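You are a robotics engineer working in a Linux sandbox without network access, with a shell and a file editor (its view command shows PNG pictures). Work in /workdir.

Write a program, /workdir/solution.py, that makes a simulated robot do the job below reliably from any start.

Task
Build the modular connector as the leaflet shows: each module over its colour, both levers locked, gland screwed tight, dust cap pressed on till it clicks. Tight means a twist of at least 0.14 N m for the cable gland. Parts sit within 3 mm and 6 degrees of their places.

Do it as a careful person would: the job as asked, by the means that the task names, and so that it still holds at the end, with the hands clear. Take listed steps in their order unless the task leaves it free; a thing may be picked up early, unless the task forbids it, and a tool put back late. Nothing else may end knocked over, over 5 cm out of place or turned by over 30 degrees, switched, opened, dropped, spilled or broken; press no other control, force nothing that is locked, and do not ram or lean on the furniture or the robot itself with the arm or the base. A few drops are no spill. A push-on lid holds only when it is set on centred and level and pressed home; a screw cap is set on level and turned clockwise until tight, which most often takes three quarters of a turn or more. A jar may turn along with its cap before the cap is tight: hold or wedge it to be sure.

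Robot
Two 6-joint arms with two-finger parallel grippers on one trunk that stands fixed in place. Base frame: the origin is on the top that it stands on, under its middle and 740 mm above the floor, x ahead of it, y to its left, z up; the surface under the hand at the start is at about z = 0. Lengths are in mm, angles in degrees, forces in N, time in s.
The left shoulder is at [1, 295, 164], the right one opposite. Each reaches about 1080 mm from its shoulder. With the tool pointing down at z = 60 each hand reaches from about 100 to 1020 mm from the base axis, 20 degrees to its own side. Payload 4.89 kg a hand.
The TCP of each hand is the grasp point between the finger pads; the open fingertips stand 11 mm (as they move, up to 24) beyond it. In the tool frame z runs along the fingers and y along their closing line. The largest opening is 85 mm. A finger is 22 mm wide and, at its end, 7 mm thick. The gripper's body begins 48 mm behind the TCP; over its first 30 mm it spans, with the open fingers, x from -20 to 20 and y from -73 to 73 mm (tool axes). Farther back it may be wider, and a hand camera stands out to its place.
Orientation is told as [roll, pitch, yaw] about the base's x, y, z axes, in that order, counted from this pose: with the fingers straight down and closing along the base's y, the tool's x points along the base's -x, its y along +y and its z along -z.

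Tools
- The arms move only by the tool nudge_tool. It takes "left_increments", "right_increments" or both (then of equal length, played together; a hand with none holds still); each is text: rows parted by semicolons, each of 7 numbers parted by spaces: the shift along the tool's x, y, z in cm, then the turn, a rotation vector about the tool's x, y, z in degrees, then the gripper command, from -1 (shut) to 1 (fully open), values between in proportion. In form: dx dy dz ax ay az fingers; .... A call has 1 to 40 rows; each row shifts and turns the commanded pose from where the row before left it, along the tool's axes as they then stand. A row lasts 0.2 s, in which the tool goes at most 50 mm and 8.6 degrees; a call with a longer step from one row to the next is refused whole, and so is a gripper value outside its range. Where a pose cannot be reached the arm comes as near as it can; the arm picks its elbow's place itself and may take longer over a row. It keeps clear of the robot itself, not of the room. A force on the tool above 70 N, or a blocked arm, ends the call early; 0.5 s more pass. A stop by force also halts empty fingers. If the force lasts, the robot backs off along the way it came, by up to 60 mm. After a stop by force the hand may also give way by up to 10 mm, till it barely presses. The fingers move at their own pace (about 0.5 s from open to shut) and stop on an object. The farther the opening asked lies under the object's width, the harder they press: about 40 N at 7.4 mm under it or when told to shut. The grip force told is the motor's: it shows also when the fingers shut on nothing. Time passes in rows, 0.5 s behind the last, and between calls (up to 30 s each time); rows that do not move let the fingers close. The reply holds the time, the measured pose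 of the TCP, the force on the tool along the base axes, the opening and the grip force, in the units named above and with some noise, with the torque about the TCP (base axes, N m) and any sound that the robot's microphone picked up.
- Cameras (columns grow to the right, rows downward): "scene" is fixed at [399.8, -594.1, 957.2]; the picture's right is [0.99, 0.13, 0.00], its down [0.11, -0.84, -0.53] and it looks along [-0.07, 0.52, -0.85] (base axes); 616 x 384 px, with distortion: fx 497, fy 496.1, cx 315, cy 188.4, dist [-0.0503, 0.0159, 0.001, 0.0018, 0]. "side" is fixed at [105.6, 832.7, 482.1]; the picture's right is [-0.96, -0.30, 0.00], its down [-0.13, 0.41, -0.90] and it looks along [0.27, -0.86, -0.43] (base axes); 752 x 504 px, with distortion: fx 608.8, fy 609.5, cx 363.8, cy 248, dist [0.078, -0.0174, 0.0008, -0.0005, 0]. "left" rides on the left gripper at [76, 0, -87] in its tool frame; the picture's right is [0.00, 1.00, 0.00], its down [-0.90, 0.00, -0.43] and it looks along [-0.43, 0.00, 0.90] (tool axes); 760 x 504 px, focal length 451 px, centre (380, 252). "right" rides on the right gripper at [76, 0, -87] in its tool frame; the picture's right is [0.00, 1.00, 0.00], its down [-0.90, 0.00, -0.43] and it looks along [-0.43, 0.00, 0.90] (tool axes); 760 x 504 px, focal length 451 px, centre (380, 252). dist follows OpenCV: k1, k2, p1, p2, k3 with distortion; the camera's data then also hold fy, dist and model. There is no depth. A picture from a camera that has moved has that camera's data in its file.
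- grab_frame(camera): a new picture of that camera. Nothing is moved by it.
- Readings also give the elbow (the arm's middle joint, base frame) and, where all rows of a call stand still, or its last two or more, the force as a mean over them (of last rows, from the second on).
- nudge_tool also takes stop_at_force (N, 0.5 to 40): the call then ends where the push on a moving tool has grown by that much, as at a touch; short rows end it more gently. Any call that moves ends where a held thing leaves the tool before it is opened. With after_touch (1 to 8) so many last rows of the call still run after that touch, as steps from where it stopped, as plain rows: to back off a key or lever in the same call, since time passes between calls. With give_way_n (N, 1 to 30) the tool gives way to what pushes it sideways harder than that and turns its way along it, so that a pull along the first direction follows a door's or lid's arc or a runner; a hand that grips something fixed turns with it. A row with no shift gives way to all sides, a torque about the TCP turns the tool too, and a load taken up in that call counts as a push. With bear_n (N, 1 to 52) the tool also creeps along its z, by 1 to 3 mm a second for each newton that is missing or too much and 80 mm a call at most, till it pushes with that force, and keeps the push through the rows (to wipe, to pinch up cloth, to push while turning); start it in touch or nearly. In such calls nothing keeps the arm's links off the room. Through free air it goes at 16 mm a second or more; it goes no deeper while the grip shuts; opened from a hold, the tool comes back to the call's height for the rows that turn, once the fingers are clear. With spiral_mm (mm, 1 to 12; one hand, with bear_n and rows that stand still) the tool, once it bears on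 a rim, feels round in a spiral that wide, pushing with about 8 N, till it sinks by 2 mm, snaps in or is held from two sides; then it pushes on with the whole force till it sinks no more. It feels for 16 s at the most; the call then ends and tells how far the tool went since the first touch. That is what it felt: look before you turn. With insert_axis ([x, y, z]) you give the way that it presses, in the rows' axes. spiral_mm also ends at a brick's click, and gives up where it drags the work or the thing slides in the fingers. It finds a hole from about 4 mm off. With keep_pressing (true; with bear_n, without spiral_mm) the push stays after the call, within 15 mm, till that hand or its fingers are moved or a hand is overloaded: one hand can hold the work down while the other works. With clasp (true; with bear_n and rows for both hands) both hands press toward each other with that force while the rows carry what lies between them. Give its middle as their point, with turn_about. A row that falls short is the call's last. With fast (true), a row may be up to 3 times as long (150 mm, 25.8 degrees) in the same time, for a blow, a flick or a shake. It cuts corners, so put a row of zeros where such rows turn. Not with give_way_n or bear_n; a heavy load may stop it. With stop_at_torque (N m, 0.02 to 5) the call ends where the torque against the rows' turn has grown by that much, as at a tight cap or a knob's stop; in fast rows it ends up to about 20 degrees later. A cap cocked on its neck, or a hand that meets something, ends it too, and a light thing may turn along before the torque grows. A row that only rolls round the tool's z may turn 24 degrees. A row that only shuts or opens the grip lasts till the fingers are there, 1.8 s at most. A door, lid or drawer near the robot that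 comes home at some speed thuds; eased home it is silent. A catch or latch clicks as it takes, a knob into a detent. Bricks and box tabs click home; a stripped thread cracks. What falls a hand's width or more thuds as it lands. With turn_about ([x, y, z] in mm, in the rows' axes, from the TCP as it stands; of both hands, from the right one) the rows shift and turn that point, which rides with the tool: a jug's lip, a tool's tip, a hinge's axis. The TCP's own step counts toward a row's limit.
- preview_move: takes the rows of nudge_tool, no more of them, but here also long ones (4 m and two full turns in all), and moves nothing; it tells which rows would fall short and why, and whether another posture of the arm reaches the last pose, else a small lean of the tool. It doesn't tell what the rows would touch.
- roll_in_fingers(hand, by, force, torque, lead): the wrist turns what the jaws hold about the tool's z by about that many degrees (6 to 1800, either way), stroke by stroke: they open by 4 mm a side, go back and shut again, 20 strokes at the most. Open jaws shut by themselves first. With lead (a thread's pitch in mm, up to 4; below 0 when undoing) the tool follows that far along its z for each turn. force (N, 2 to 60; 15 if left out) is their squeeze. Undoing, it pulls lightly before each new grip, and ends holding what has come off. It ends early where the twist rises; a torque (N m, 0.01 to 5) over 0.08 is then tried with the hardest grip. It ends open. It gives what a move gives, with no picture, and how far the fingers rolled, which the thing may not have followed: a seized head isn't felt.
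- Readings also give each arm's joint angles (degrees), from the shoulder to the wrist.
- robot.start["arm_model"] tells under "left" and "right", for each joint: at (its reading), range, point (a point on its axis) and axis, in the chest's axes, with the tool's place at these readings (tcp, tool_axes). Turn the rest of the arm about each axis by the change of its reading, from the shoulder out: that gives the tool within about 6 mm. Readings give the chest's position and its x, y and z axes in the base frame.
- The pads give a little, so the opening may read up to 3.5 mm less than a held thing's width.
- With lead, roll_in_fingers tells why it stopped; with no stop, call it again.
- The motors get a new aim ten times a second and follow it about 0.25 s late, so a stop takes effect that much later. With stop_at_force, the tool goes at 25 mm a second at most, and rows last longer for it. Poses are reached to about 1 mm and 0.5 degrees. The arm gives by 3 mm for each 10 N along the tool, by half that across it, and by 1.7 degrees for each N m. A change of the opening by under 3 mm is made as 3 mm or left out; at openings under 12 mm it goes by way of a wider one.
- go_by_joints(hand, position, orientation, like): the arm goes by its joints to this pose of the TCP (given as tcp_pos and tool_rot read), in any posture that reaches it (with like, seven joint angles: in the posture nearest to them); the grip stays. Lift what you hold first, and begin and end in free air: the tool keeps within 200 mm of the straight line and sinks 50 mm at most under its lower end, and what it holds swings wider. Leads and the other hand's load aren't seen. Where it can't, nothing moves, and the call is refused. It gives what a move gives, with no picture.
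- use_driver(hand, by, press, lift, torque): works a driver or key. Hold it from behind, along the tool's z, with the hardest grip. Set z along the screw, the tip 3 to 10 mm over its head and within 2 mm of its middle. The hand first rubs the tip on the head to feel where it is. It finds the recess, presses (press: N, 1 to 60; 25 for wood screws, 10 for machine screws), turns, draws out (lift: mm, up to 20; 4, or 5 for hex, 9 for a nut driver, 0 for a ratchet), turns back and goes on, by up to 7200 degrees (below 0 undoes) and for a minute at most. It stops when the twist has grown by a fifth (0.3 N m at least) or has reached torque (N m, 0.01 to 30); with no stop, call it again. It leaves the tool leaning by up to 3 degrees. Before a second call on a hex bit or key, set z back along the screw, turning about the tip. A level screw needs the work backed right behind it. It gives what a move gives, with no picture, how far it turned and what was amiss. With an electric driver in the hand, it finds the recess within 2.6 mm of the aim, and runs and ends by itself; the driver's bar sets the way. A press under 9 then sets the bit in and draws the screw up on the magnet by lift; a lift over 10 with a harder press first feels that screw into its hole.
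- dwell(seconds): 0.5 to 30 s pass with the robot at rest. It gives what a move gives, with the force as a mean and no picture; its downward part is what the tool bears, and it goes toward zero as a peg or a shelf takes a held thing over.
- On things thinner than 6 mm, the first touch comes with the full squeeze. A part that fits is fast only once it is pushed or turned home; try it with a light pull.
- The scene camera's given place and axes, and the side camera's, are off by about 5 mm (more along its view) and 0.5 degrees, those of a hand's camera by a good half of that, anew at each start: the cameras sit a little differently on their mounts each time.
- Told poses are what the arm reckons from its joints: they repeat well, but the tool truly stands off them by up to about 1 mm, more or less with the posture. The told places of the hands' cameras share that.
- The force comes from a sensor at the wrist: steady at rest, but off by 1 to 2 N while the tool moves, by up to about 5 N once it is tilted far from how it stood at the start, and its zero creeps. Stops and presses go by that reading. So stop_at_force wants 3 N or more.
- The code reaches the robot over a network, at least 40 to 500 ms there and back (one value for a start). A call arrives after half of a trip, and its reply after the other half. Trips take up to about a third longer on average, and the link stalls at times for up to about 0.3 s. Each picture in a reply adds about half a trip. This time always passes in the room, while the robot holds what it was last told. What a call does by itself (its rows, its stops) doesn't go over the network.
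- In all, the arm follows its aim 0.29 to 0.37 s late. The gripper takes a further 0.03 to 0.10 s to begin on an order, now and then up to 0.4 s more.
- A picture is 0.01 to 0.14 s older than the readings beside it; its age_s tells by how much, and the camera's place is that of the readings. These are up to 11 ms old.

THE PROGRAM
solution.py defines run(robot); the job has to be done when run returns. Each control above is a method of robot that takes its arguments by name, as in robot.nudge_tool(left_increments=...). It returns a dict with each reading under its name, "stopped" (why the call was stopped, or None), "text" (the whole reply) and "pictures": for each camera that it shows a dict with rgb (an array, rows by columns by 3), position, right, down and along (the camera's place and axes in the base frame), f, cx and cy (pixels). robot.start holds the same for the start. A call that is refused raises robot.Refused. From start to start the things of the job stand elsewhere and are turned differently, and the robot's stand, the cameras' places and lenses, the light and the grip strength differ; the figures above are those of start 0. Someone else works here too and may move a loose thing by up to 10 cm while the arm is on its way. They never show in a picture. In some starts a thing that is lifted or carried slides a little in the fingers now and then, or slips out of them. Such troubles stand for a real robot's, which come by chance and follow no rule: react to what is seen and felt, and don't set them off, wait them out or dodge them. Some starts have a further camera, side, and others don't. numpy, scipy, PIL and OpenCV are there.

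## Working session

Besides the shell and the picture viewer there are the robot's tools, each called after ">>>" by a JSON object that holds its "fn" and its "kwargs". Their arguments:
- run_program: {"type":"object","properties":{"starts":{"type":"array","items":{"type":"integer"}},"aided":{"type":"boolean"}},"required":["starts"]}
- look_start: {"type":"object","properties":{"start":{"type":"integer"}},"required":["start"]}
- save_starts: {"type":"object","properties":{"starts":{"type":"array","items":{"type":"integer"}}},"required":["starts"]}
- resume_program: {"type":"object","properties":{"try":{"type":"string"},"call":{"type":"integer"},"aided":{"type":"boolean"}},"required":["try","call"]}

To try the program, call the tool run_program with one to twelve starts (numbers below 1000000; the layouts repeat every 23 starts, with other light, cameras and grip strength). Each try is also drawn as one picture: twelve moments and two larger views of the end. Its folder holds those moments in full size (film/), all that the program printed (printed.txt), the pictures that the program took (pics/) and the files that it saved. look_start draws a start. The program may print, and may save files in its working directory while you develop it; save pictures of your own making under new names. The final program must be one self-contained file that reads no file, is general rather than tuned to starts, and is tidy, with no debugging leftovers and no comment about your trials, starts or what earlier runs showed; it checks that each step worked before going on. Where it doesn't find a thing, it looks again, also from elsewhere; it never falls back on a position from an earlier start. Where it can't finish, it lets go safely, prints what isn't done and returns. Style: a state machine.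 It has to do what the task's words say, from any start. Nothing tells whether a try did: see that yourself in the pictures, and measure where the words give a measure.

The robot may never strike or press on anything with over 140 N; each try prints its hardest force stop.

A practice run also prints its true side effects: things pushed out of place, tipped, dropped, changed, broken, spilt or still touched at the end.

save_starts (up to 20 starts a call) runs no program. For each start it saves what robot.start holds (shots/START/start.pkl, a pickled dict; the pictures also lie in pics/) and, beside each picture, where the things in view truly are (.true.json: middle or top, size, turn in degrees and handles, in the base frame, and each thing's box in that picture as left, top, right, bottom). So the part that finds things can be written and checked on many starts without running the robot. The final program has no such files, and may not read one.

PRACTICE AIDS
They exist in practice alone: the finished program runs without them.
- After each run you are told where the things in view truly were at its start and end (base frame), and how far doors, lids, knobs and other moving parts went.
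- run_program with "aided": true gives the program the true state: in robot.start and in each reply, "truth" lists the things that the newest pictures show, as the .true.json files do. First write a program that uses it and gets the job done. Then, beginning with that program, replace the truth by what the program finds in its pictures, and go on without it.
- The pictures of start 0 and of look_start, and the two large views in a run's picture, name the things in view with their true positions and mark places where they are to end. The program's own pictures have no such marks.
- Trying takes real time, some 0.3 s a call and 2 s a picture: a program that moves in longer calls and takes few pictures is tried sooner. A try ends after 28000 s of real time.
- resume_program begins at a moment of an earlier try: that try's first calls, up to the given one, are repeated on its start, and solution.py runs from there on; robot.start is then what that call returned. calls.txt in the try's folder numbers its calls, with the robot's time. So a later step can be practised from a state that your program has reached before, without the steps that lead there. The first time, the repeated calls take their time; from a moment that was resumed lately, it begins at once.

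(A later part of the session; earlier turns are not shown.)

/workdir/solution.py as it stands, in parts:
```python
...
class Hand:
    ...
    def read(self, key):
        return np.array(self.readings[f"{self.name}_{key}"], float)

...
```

View /workdir/tmp/m.png

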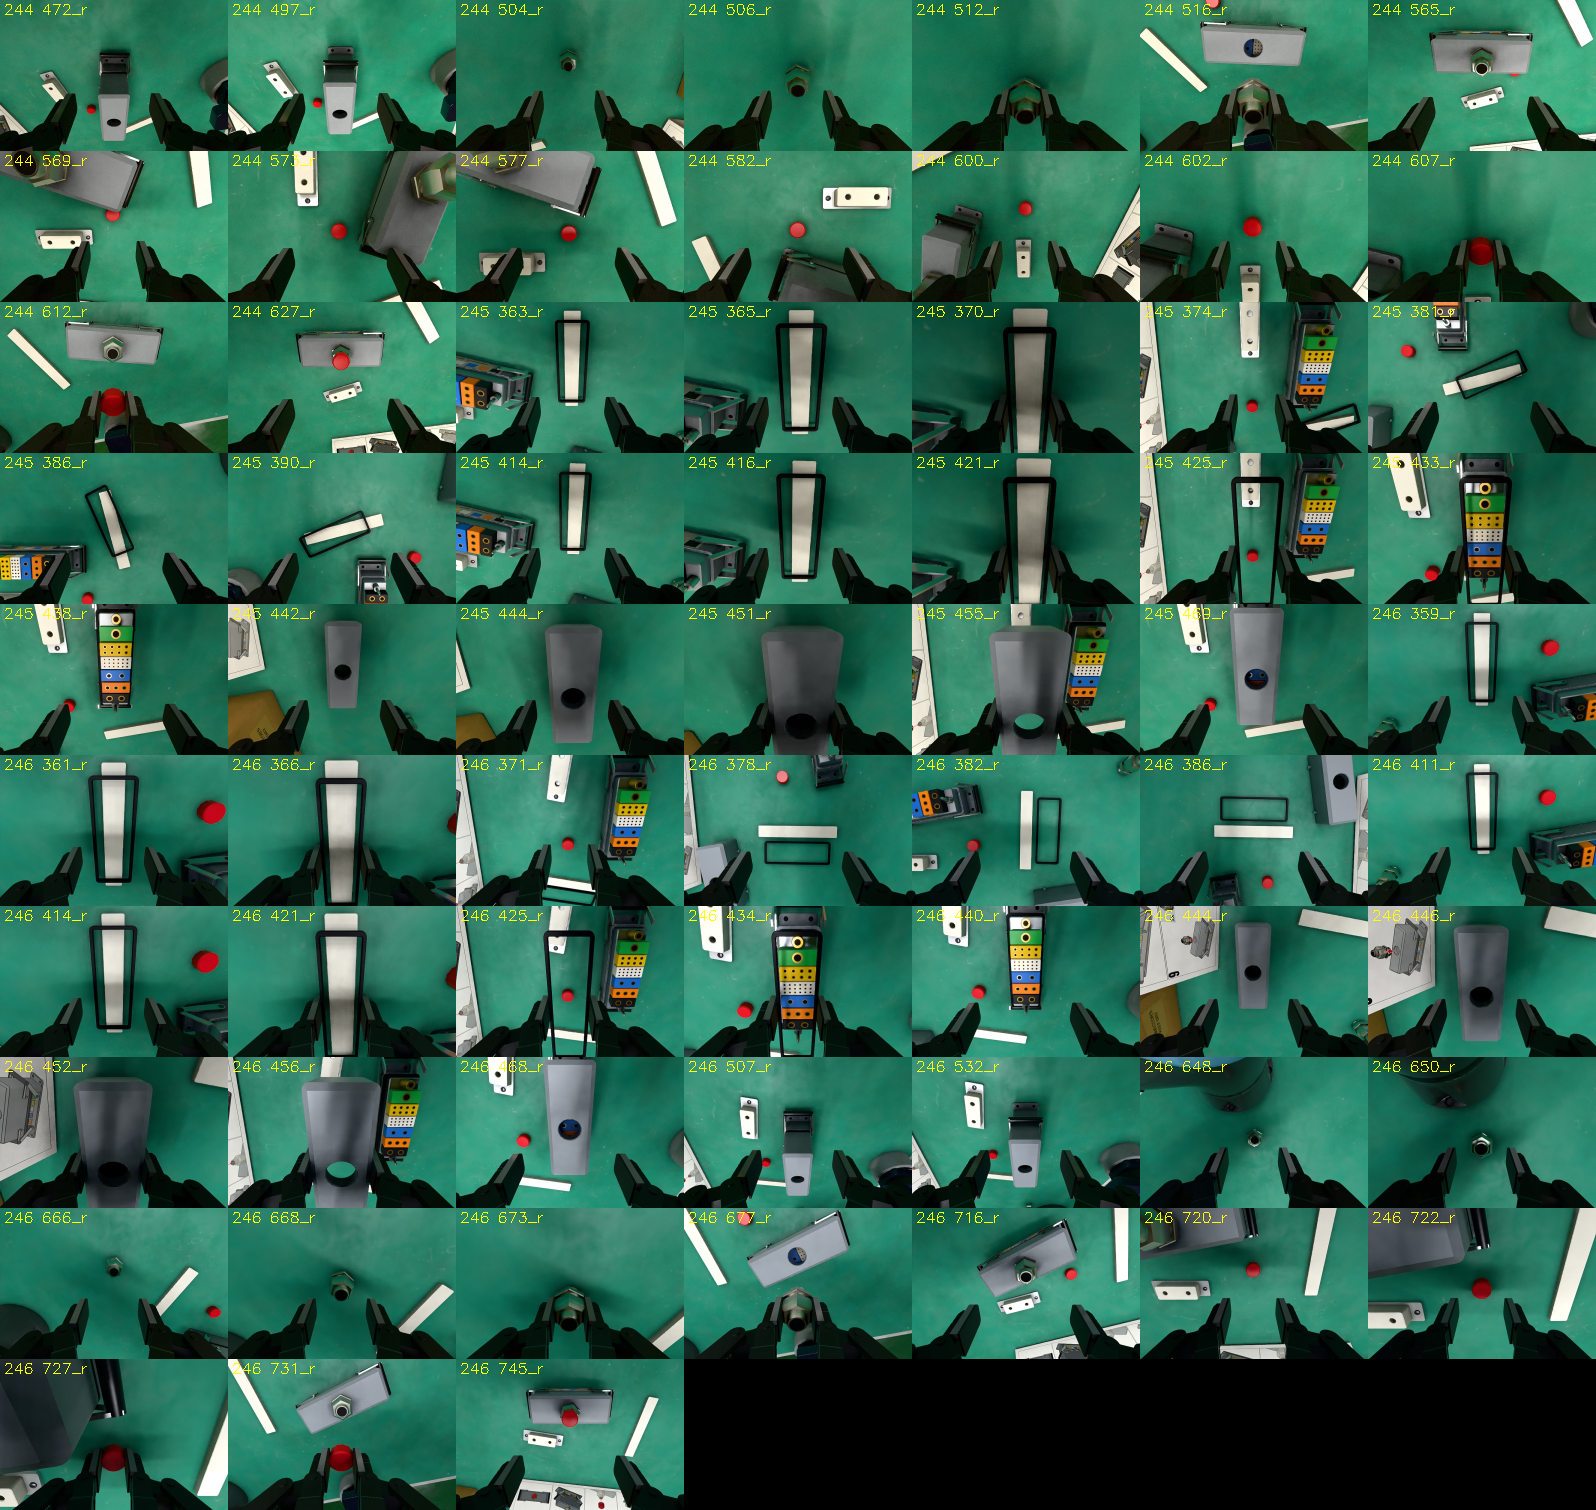

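```bash
cd /workdir && for s in 236 237 238 239 240 241 242 243 244 245 246 247; do d=runs/061_start$s; echo "== $s: calls $(wc -l < $d/calls.txt) printed: $(cat $d/printed.txt | tr '\n' '|' | cut -c1-300)"; ls $d/pics | grep -E '_(left|right)\.png' | sort -n | sed -E 's/^0*([0-9]+)_(.).*/\1\2/' | tr '\n' ' '; echo; done; head -20 runs/061_start243/calls.txt | cut -c1-200
```

```text
== 236: calls 547 printed: The connector is built.|
0l 0r 9r 13r 18r 22r 27r 31r 36r 41r 46r 50r 55r 60r 65r 69r 72r 77r 82r 90r 95r 97r 102r 106r 123r 125r 131r 135r 146r 150r 152r 173l 177l 181l 186l 190l 195l 200l 202l 206l 211l 219l 224l 226l 231l 235l 245l 249l 251l 257l 261l 271l 275l 277l 284l 288l 300l 304l 306l 310l 314l 325l 329l 331l 336l 340l 353l 361r 363r 370r 374r 384r 390r 394r 396r 400r 404r 414r 421l 444l 457r 480r 487r 489r 494r 498r 548r 552r 554r 558r 562r 566r 570r 572r 578r 582r 595r 
== 237: calls 525 printed: The connector is built.|
0l 0r 8r 13r 17r 21r 26r 30r 35r 40r 44r 49r 53r 58r 63r 67r 70r 77r 82r 90r 94r 98r 102r 105r 109r 114r 132r 135r 141r 146r 155r 164l 168l 172l 176l 181l 186l 191l 193l 197l 202l 213l 217l 219l 223l 227l 243l 247l 249l 253l 258l 270l 275l 277l 281l 285l 295l 299l 301l 305l 309l 317l 326l 328l 333l 337l 349l 351l 359r 361r 368r 372r 377r 383r 387r 389r 393r 397r 409r 416l 440l 449r 473r 480r 482r 486r 491r 537r 541r 543r 549r 553r 569r 
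== 238: calls 510 printed: The connector is built.|
0l 0r 8r 13r 17r 21r 26r 30r 36r 40r 45r 49r 54r 59r 64r 68r 71r 76r 80r 95r 99r 101r 106r 110r 127r 129r 133r 138r 149r 158l 162l 167l 171l 175l 180l 185l 187l 192l 197l 214l 218l 221l 226l 230l 241l 245l 247l 252l 256l 267l 271l 273l 277l 282l 290l 294l 296l 301l 305l 316l 320l 322l 326l 330l 343l 345l 354r 356r 362r 366r 373r 378r 382r 384r 389r 393r 401r 409l 433l 441r 465r 472r 474r 479r 484r 525r 529r 532r 537r 541r 555r 
== 239: calls 544 printed: The connector is built.|
0l 0r 8r 13r 17r 21r 26r 30r 35r 40r 44r 49r 53r 58r 63r 67r 70r 74r 79r 96r 101r 103r 107r 112r 128r 130r 135r 139r 152r 161l 165l 169l 174l 178l 183l 188l 190l 195l 200l 209l 213l 215l 221l 226l 233l 238l 240l 244l 248l 257l 261l 263l 267l 272l 281l 285l 288l 292l 296l 309l 311l 315l 317l 322l 326l 335l 344r 346r 350r 355r 360r 365r 369r 371r 377r 381r 392r 399l 423l 432r 456r 463r 465r 474r 478r 482r 500r 502r 507r 512r 554r 558r 560r 565r 569r 576r 579r 590r 
== 240: calls 540 printed: The connector is built.|
0l 0r 8r 12r 17r 21r 26r 30r 35r 40r 45r 49r 54r 59r 64r 68r 71r 75r 80r 95r 99r 101r 107r 112r 132r 134r 138r 143r 156r 165l 170l 174l 178l 182l 187l 192l 194l 199l 204l 210l 215l 219l 221l 229l 233l 248l 252l 254l 259l 263l 274l 276l 280l 282l 289l 293l 308l 312l 314l 318l 322l 335l 339l 342l 346l 350l 360l 368r 370r 374r 379r 385r 390r 394r 397r 403r 407r 424r 431l 456l 464r 487r 494r 496r 502r 506r 554r 558r 560r 566r 570r 586r 
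== 241: calls 719 printed: The connector is built.|
0l 0r 8r 13r 17r 21r 26r 30r 35r 40r 44r 49r 53r 58r 63r 67r 70r 75r 79r 95r 99r 102r 106r 111r 128r 131r 135r 140r 149r 158l 162l 167l 171l 175l 180l 185l 187l 191l 196l 206l 210l 212l 219l 224l 234l 238l 240l 244l 248l 256l 260l 262l 268l 272l 284l 293l 295l 299l 303l 311l 315l 317l 321l 325l 334l 343r 345r 349r 353r 362r 367r 371r 373r 378r 383r 391r 399l 423l 431r 456r 463r 465r 471r 482r 486r 490r 494r 498r 502r 506r 510r 514r 534r 538r 542r 546r 551r 555r 559r 563r 567r 571r 575r 579r 583r 588r 592r 610r 612r 618r 626r 630r 634r 638r 642r 646r 650r 655r 659r 680r 682r 687r 691r 736r 740r 742r 747r 751r 769r 
== 242: calls 550 printed: The connector is built.|
0l 0r 9r 13r 18r 23r 27r 32r 37r 42r 47r 51r 56r 62r 67r 72r 74r 79r 84r 92r 96r 100r 105r 107r 113r 117r 139r 142r 146r 151r 169r 178l 182l 186l 190l 195l 199l 204l 206l 211l 216l 228l 232l 234l 238l 243l 251l 256l 258l 262l 266l 276l 278l 282l 284l 290l 294l 307l 315l 318l 322l 326l 338l 340l 344l 346l 351l 356l 367l 376r 378r 382r 386r 398r 403r 407r 409r 415r 419r 437r 444l 468l 477r 501r 512r 514r 519r 523r 567r 571r 573r 577r 581r 599r 
== 243: calls 531 printed: The connector is built.|
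0l 0r 8r 13r 18r 22r 27r 31r 36r 41r 46r 50r 55r 60r 65r 69r 72r 79r 84r 96r 100r 102r 107r 112r 130r 132r 138r 142r 153r 162l 166l 170l 175l 179l 184l 189l 191l 197l 201l 209l 213l 215l 220l 225l 235l 239l 241l 246l 251l 261l 265l 267l 271l 275l 286l 290l 292l 300l 304l 308l 312l 316l 320l 322l 326l 331l 336l 339l 343l 352r 354r 358r 362r 367r 372r 376r 378r 382r 387r 399r 407l 431l 439r 464r 471r 473r 478r 482r 549r 553r 555r 559r 564r 578r 
== 244: calls 580 printed: The connector is built.|
0l 0r 8r 13r 17r 22r 27r 31r 36r 41r 45r 50r 54r 59r 64r 69r 71r 76r 81r 101r 105r 108r 113r 118r 138r 140r 147r 151r 160r 169l 173l 178l 182l 186l 191l 196l 198l 202l 207l 219l 223l 225l 230l 234l 242l 246l 250l 254l 256l 260l 265l 275l 278l 282l 284l 288l 292l 306l 315l 317l 321l 325l 334l 342l 344l 352l 356l 369l 377r 379r 387r 391r 396r 401r 405r 408r 412r 416r 429r 436l 460l 472r 497r 504r 506r 512r 516r 565r 569r 573r 577r 582r 600r 602r 607r 612r 627r 
== 245: calls 576 printed: The connector is built.|
0l 0r 8r 13r 17r 22r 26r 31r 36r 41r 46r 50r 55r 60r 65r 69r 72r 78r 83r 101r 105r 107r 113r 118r 138r 141r 147r 152r 162r 171l 175l 180l 184l 188l 193l 198l 200l 204l 209l 220l 224l 226l 230l 234l 248l 252l 254l 258l 263l 274l 277l 281l 283l 287l 291l 301l 305l 307l 313l 317l 326l 330l 332l 337l 341l 352l 354l 363r 365r 370r 374r 381r 386r 390r 414r 416r 421r 425r 433r 438r 442r 444r 451r 455r 469r 477l 500l 508r 531r 539r 541r 547r 551r 595r 599r 601r 606r 610r 625r 
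== 246: calls 696 printed: The connector is built.|
0l 0r 8r 13r 18r 22r 27r 31r 36r 41r 46r 50r 55r 60r 65r 69r 72r 77r 81r 90r 94r 98r 103r 105r 109r 114r 129r 131r 136r 140r 153r 162l 166l 170l 174l 179l 183l 188l 190l 194l 199l 207l 211l 213l 217l 222l 231l 236l 238l 242l 246l 256l 260l 262l 269l 273l 283l 287l 291l 295l 297l 303l 308l 319l 324l 326l 330l 334l 343l 346l 351l 359r 361r 366r 371r 378r 382r 386r 411r 414r 421r 425r 434r 440r 444r 446r 452r 456r 468r 475l 499l 507r 532r 648r 650r 666r 668r 673r 677r 716r 720r 722r 727r 731r 745r 
== 247: calls 537 printed: The connector is built.|
0l 0r 8r 13r 17r 21r 26r 30r 35r 39r 44r 49r 53r 58r 63r 68r 70r 76r 81r 95r 100r 102r 109r 113r 130r 132r 137r 142r 150r 159l 163l 167l 172l 176l 181l 186l 188l 192l 197l 206l 210l 212l 216l 221l 228l 232l 235l 240l 244l 253l 255l 259l 262l 267l 271l 277l 280l 284l 293l 295l 300l 304l 311l 315l 319l 323l 325l 329l 333l 344l 353r 355r 359r 363r 375r 380r 384r 386r 391r 396r 413r 421l 445l 461r 486r 493r 495r 499r 503r 552r 556r 558r 563r 567r 582r 
1 2.4 s nudge_tool
2 5.4 s nudge_tool
3 7.9 s nudge_tool
4 8.1 s preview_move
5 8.3 s preview_move
6 10.2 s nudge_tool
7 10.4 s grab_frame
8 10.8 s preview_move
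9 11.0 s preview_move
10 12.8 s nudge_tool
11 13.0 s grab_frame
12 13.4 s preview_move
13 13.6 s preview_move
14 16.1 s nudge_tool
15 16.3 s grab_frame
16 16.6 s preview_move
17 16.9 s preview_move
18 18.7 s nudge_tool
19 18.9 s grab_frame
20 19.3 s preview_move
```

```bash
cd /workdir && cat > tmp/det2.py <<'E'
import cv2,numpy as np,glob,os,sys
out=[]
for a in sys.argv[3:]:
    s,i,j=a.split(':')
    F=sorted(glob.glob(f'/workdir/runs/{sys.argv[1]}_start{s}/pics/*_[lr]*.png'),key=lambda f:int(os.path.basename(f).split('_')[0]))
    for f in F:
        n=int(os.path.basename(f).split('_')[0])
        if int(i)<=n<=int(j):
            out.append(cv2.putText(cv2.resize(cv2.imread(f),(228,151),interpolation=cv2.INTER_AREA),s+' '+os.path.basename(f)[:5],(3,14),0,.5,(0,255,255),1))
n=int(sys.argv[2]); out+=[out[0]*0]*(-len(out)%n)
cv2.imwrite('/workdir/tmp/m.png',np.vstack([np.hstack(out[i:i+n]) for i in range(0,len(out),n)]))
E
python3 tmp/det2.py 061 7 236:82:152 237:82:114 242:84:117 246:81:114 243:286:343 247:253:344
```

```text
(no output)
```

View /workdir/tmp/m.png

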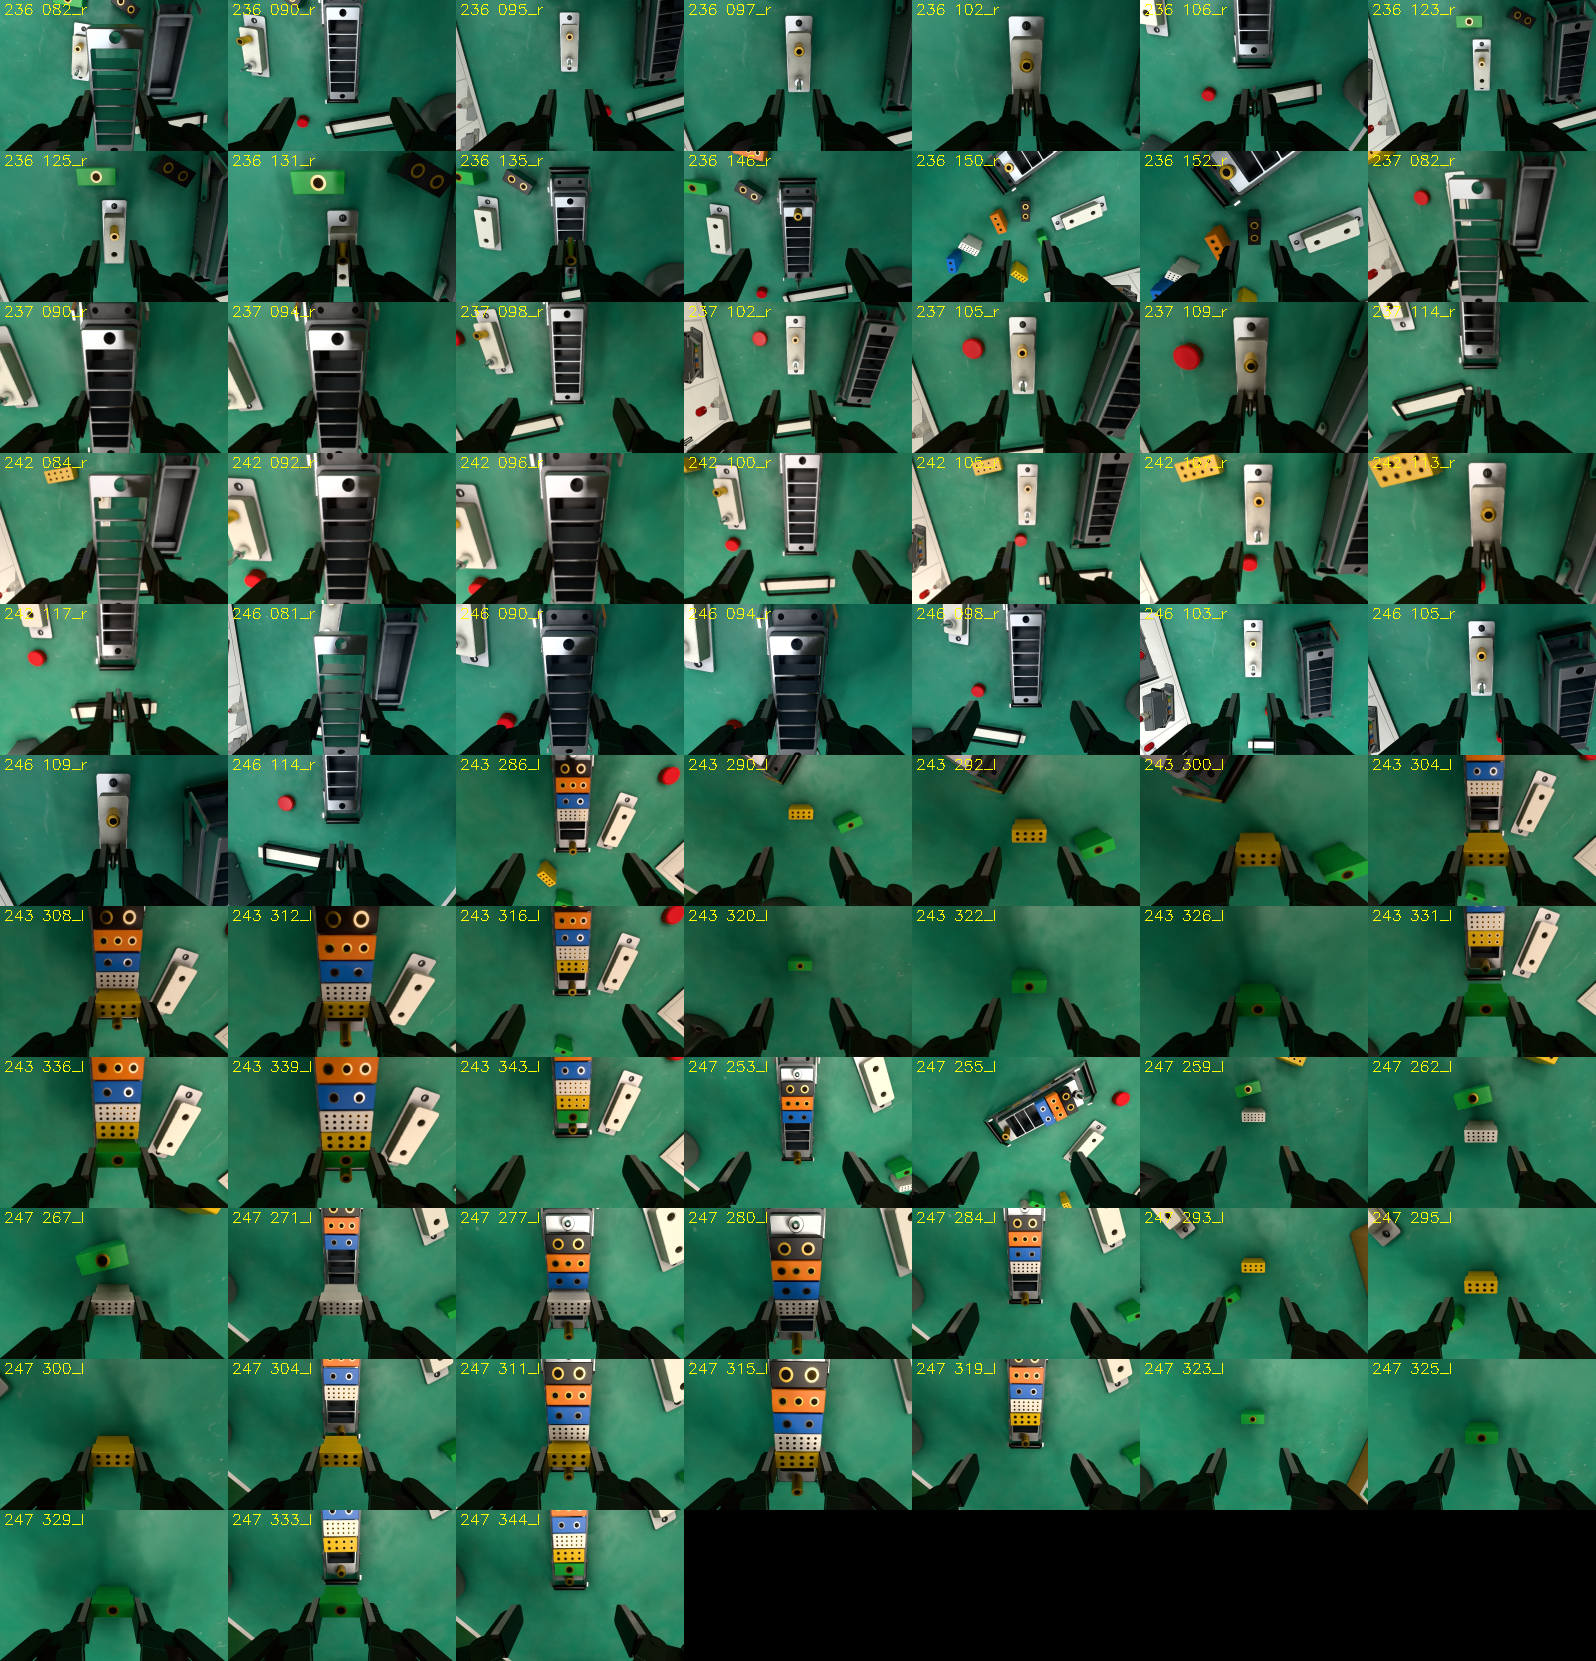

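```bash
cd /workdir && awk '$1>=495 && $1<=625 {print $4}' runs/061_start246/calls.txt | uniq -c | tr '\n' ';'; echo; python3 -c "
import ast;src=open('solution.py').read();t=ast.parse(src);print('parses; run defined:',any(isinstance(n,ast.FunctionDef) and n.name=='run' for n in t.body))"; grep -nE "open\(|imread|imwrite|pickle|truth|np\.load|np\.save" solution.py | head; cmp solution.py runs/061_start247/solution.py 2>&1 && echo "identical to the tried file"; sed -n 1,30p solution.py
```

```text
     28 preview_move;      3 nudge_tool;     33 preview_move;      3 nudge_tool;     38 preview_move;      1 nudge_tool;      1 grab_frame;      1 nudge_tool;      1 grab_frame;      5 nudge_tool;      2 preview_move;      4 nudge_tool;      2 preview_move;      2 nudge_tool;      1 grab_frame;      1 nudge_tool;      1 grab_frame;      3 nudge_tool;      1 grab_frame;
parses; run defined: True
identical to the tried file
"""Builds the modular connector with two arms, guided by the hand cameras.

Lengths are in mm, angles in degrees, forces in N. A pose is a 4 x 4 matrix in the base frame.
A part's own frame lies in the middle of its foot, with z up.
"""
from copy import copy
from dataclasses import dataclass
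from enum import Enum, auto
from itertools import islice, product

import cv2
import numpy as np
from scipy.ndimage import gaussian_filter1d
from scipy.optimize import least_squares, linear_sum_assignment
from scipy.spatial.transform import Rotation

# ---------------------------------------------------------------- geometry

inv = np.linalg.inv
norm = np.linalg.norm
DOWN = np.diag([-1.0, 1.0, -1.0, 1.0])
SHOULDER = (60, 420)  # where the left arm stands on the bench; the right one is its mirror image
SHOULDER_HEIGHT = 164


def pose(x=0.0, y=0.0, z=0.0, rx=0.0, ry=0.0, rz=0.0):
    """A shift, and turns about the fixed x, y and z axes in that order."""
    matrix = np.eye(4)
    matrix[:3, :3] = Rotation.from_euler("xyz", [rx, ry, rz], degrees=True).as_matrix()
    matrix[:3, 3] = x, y, z
```

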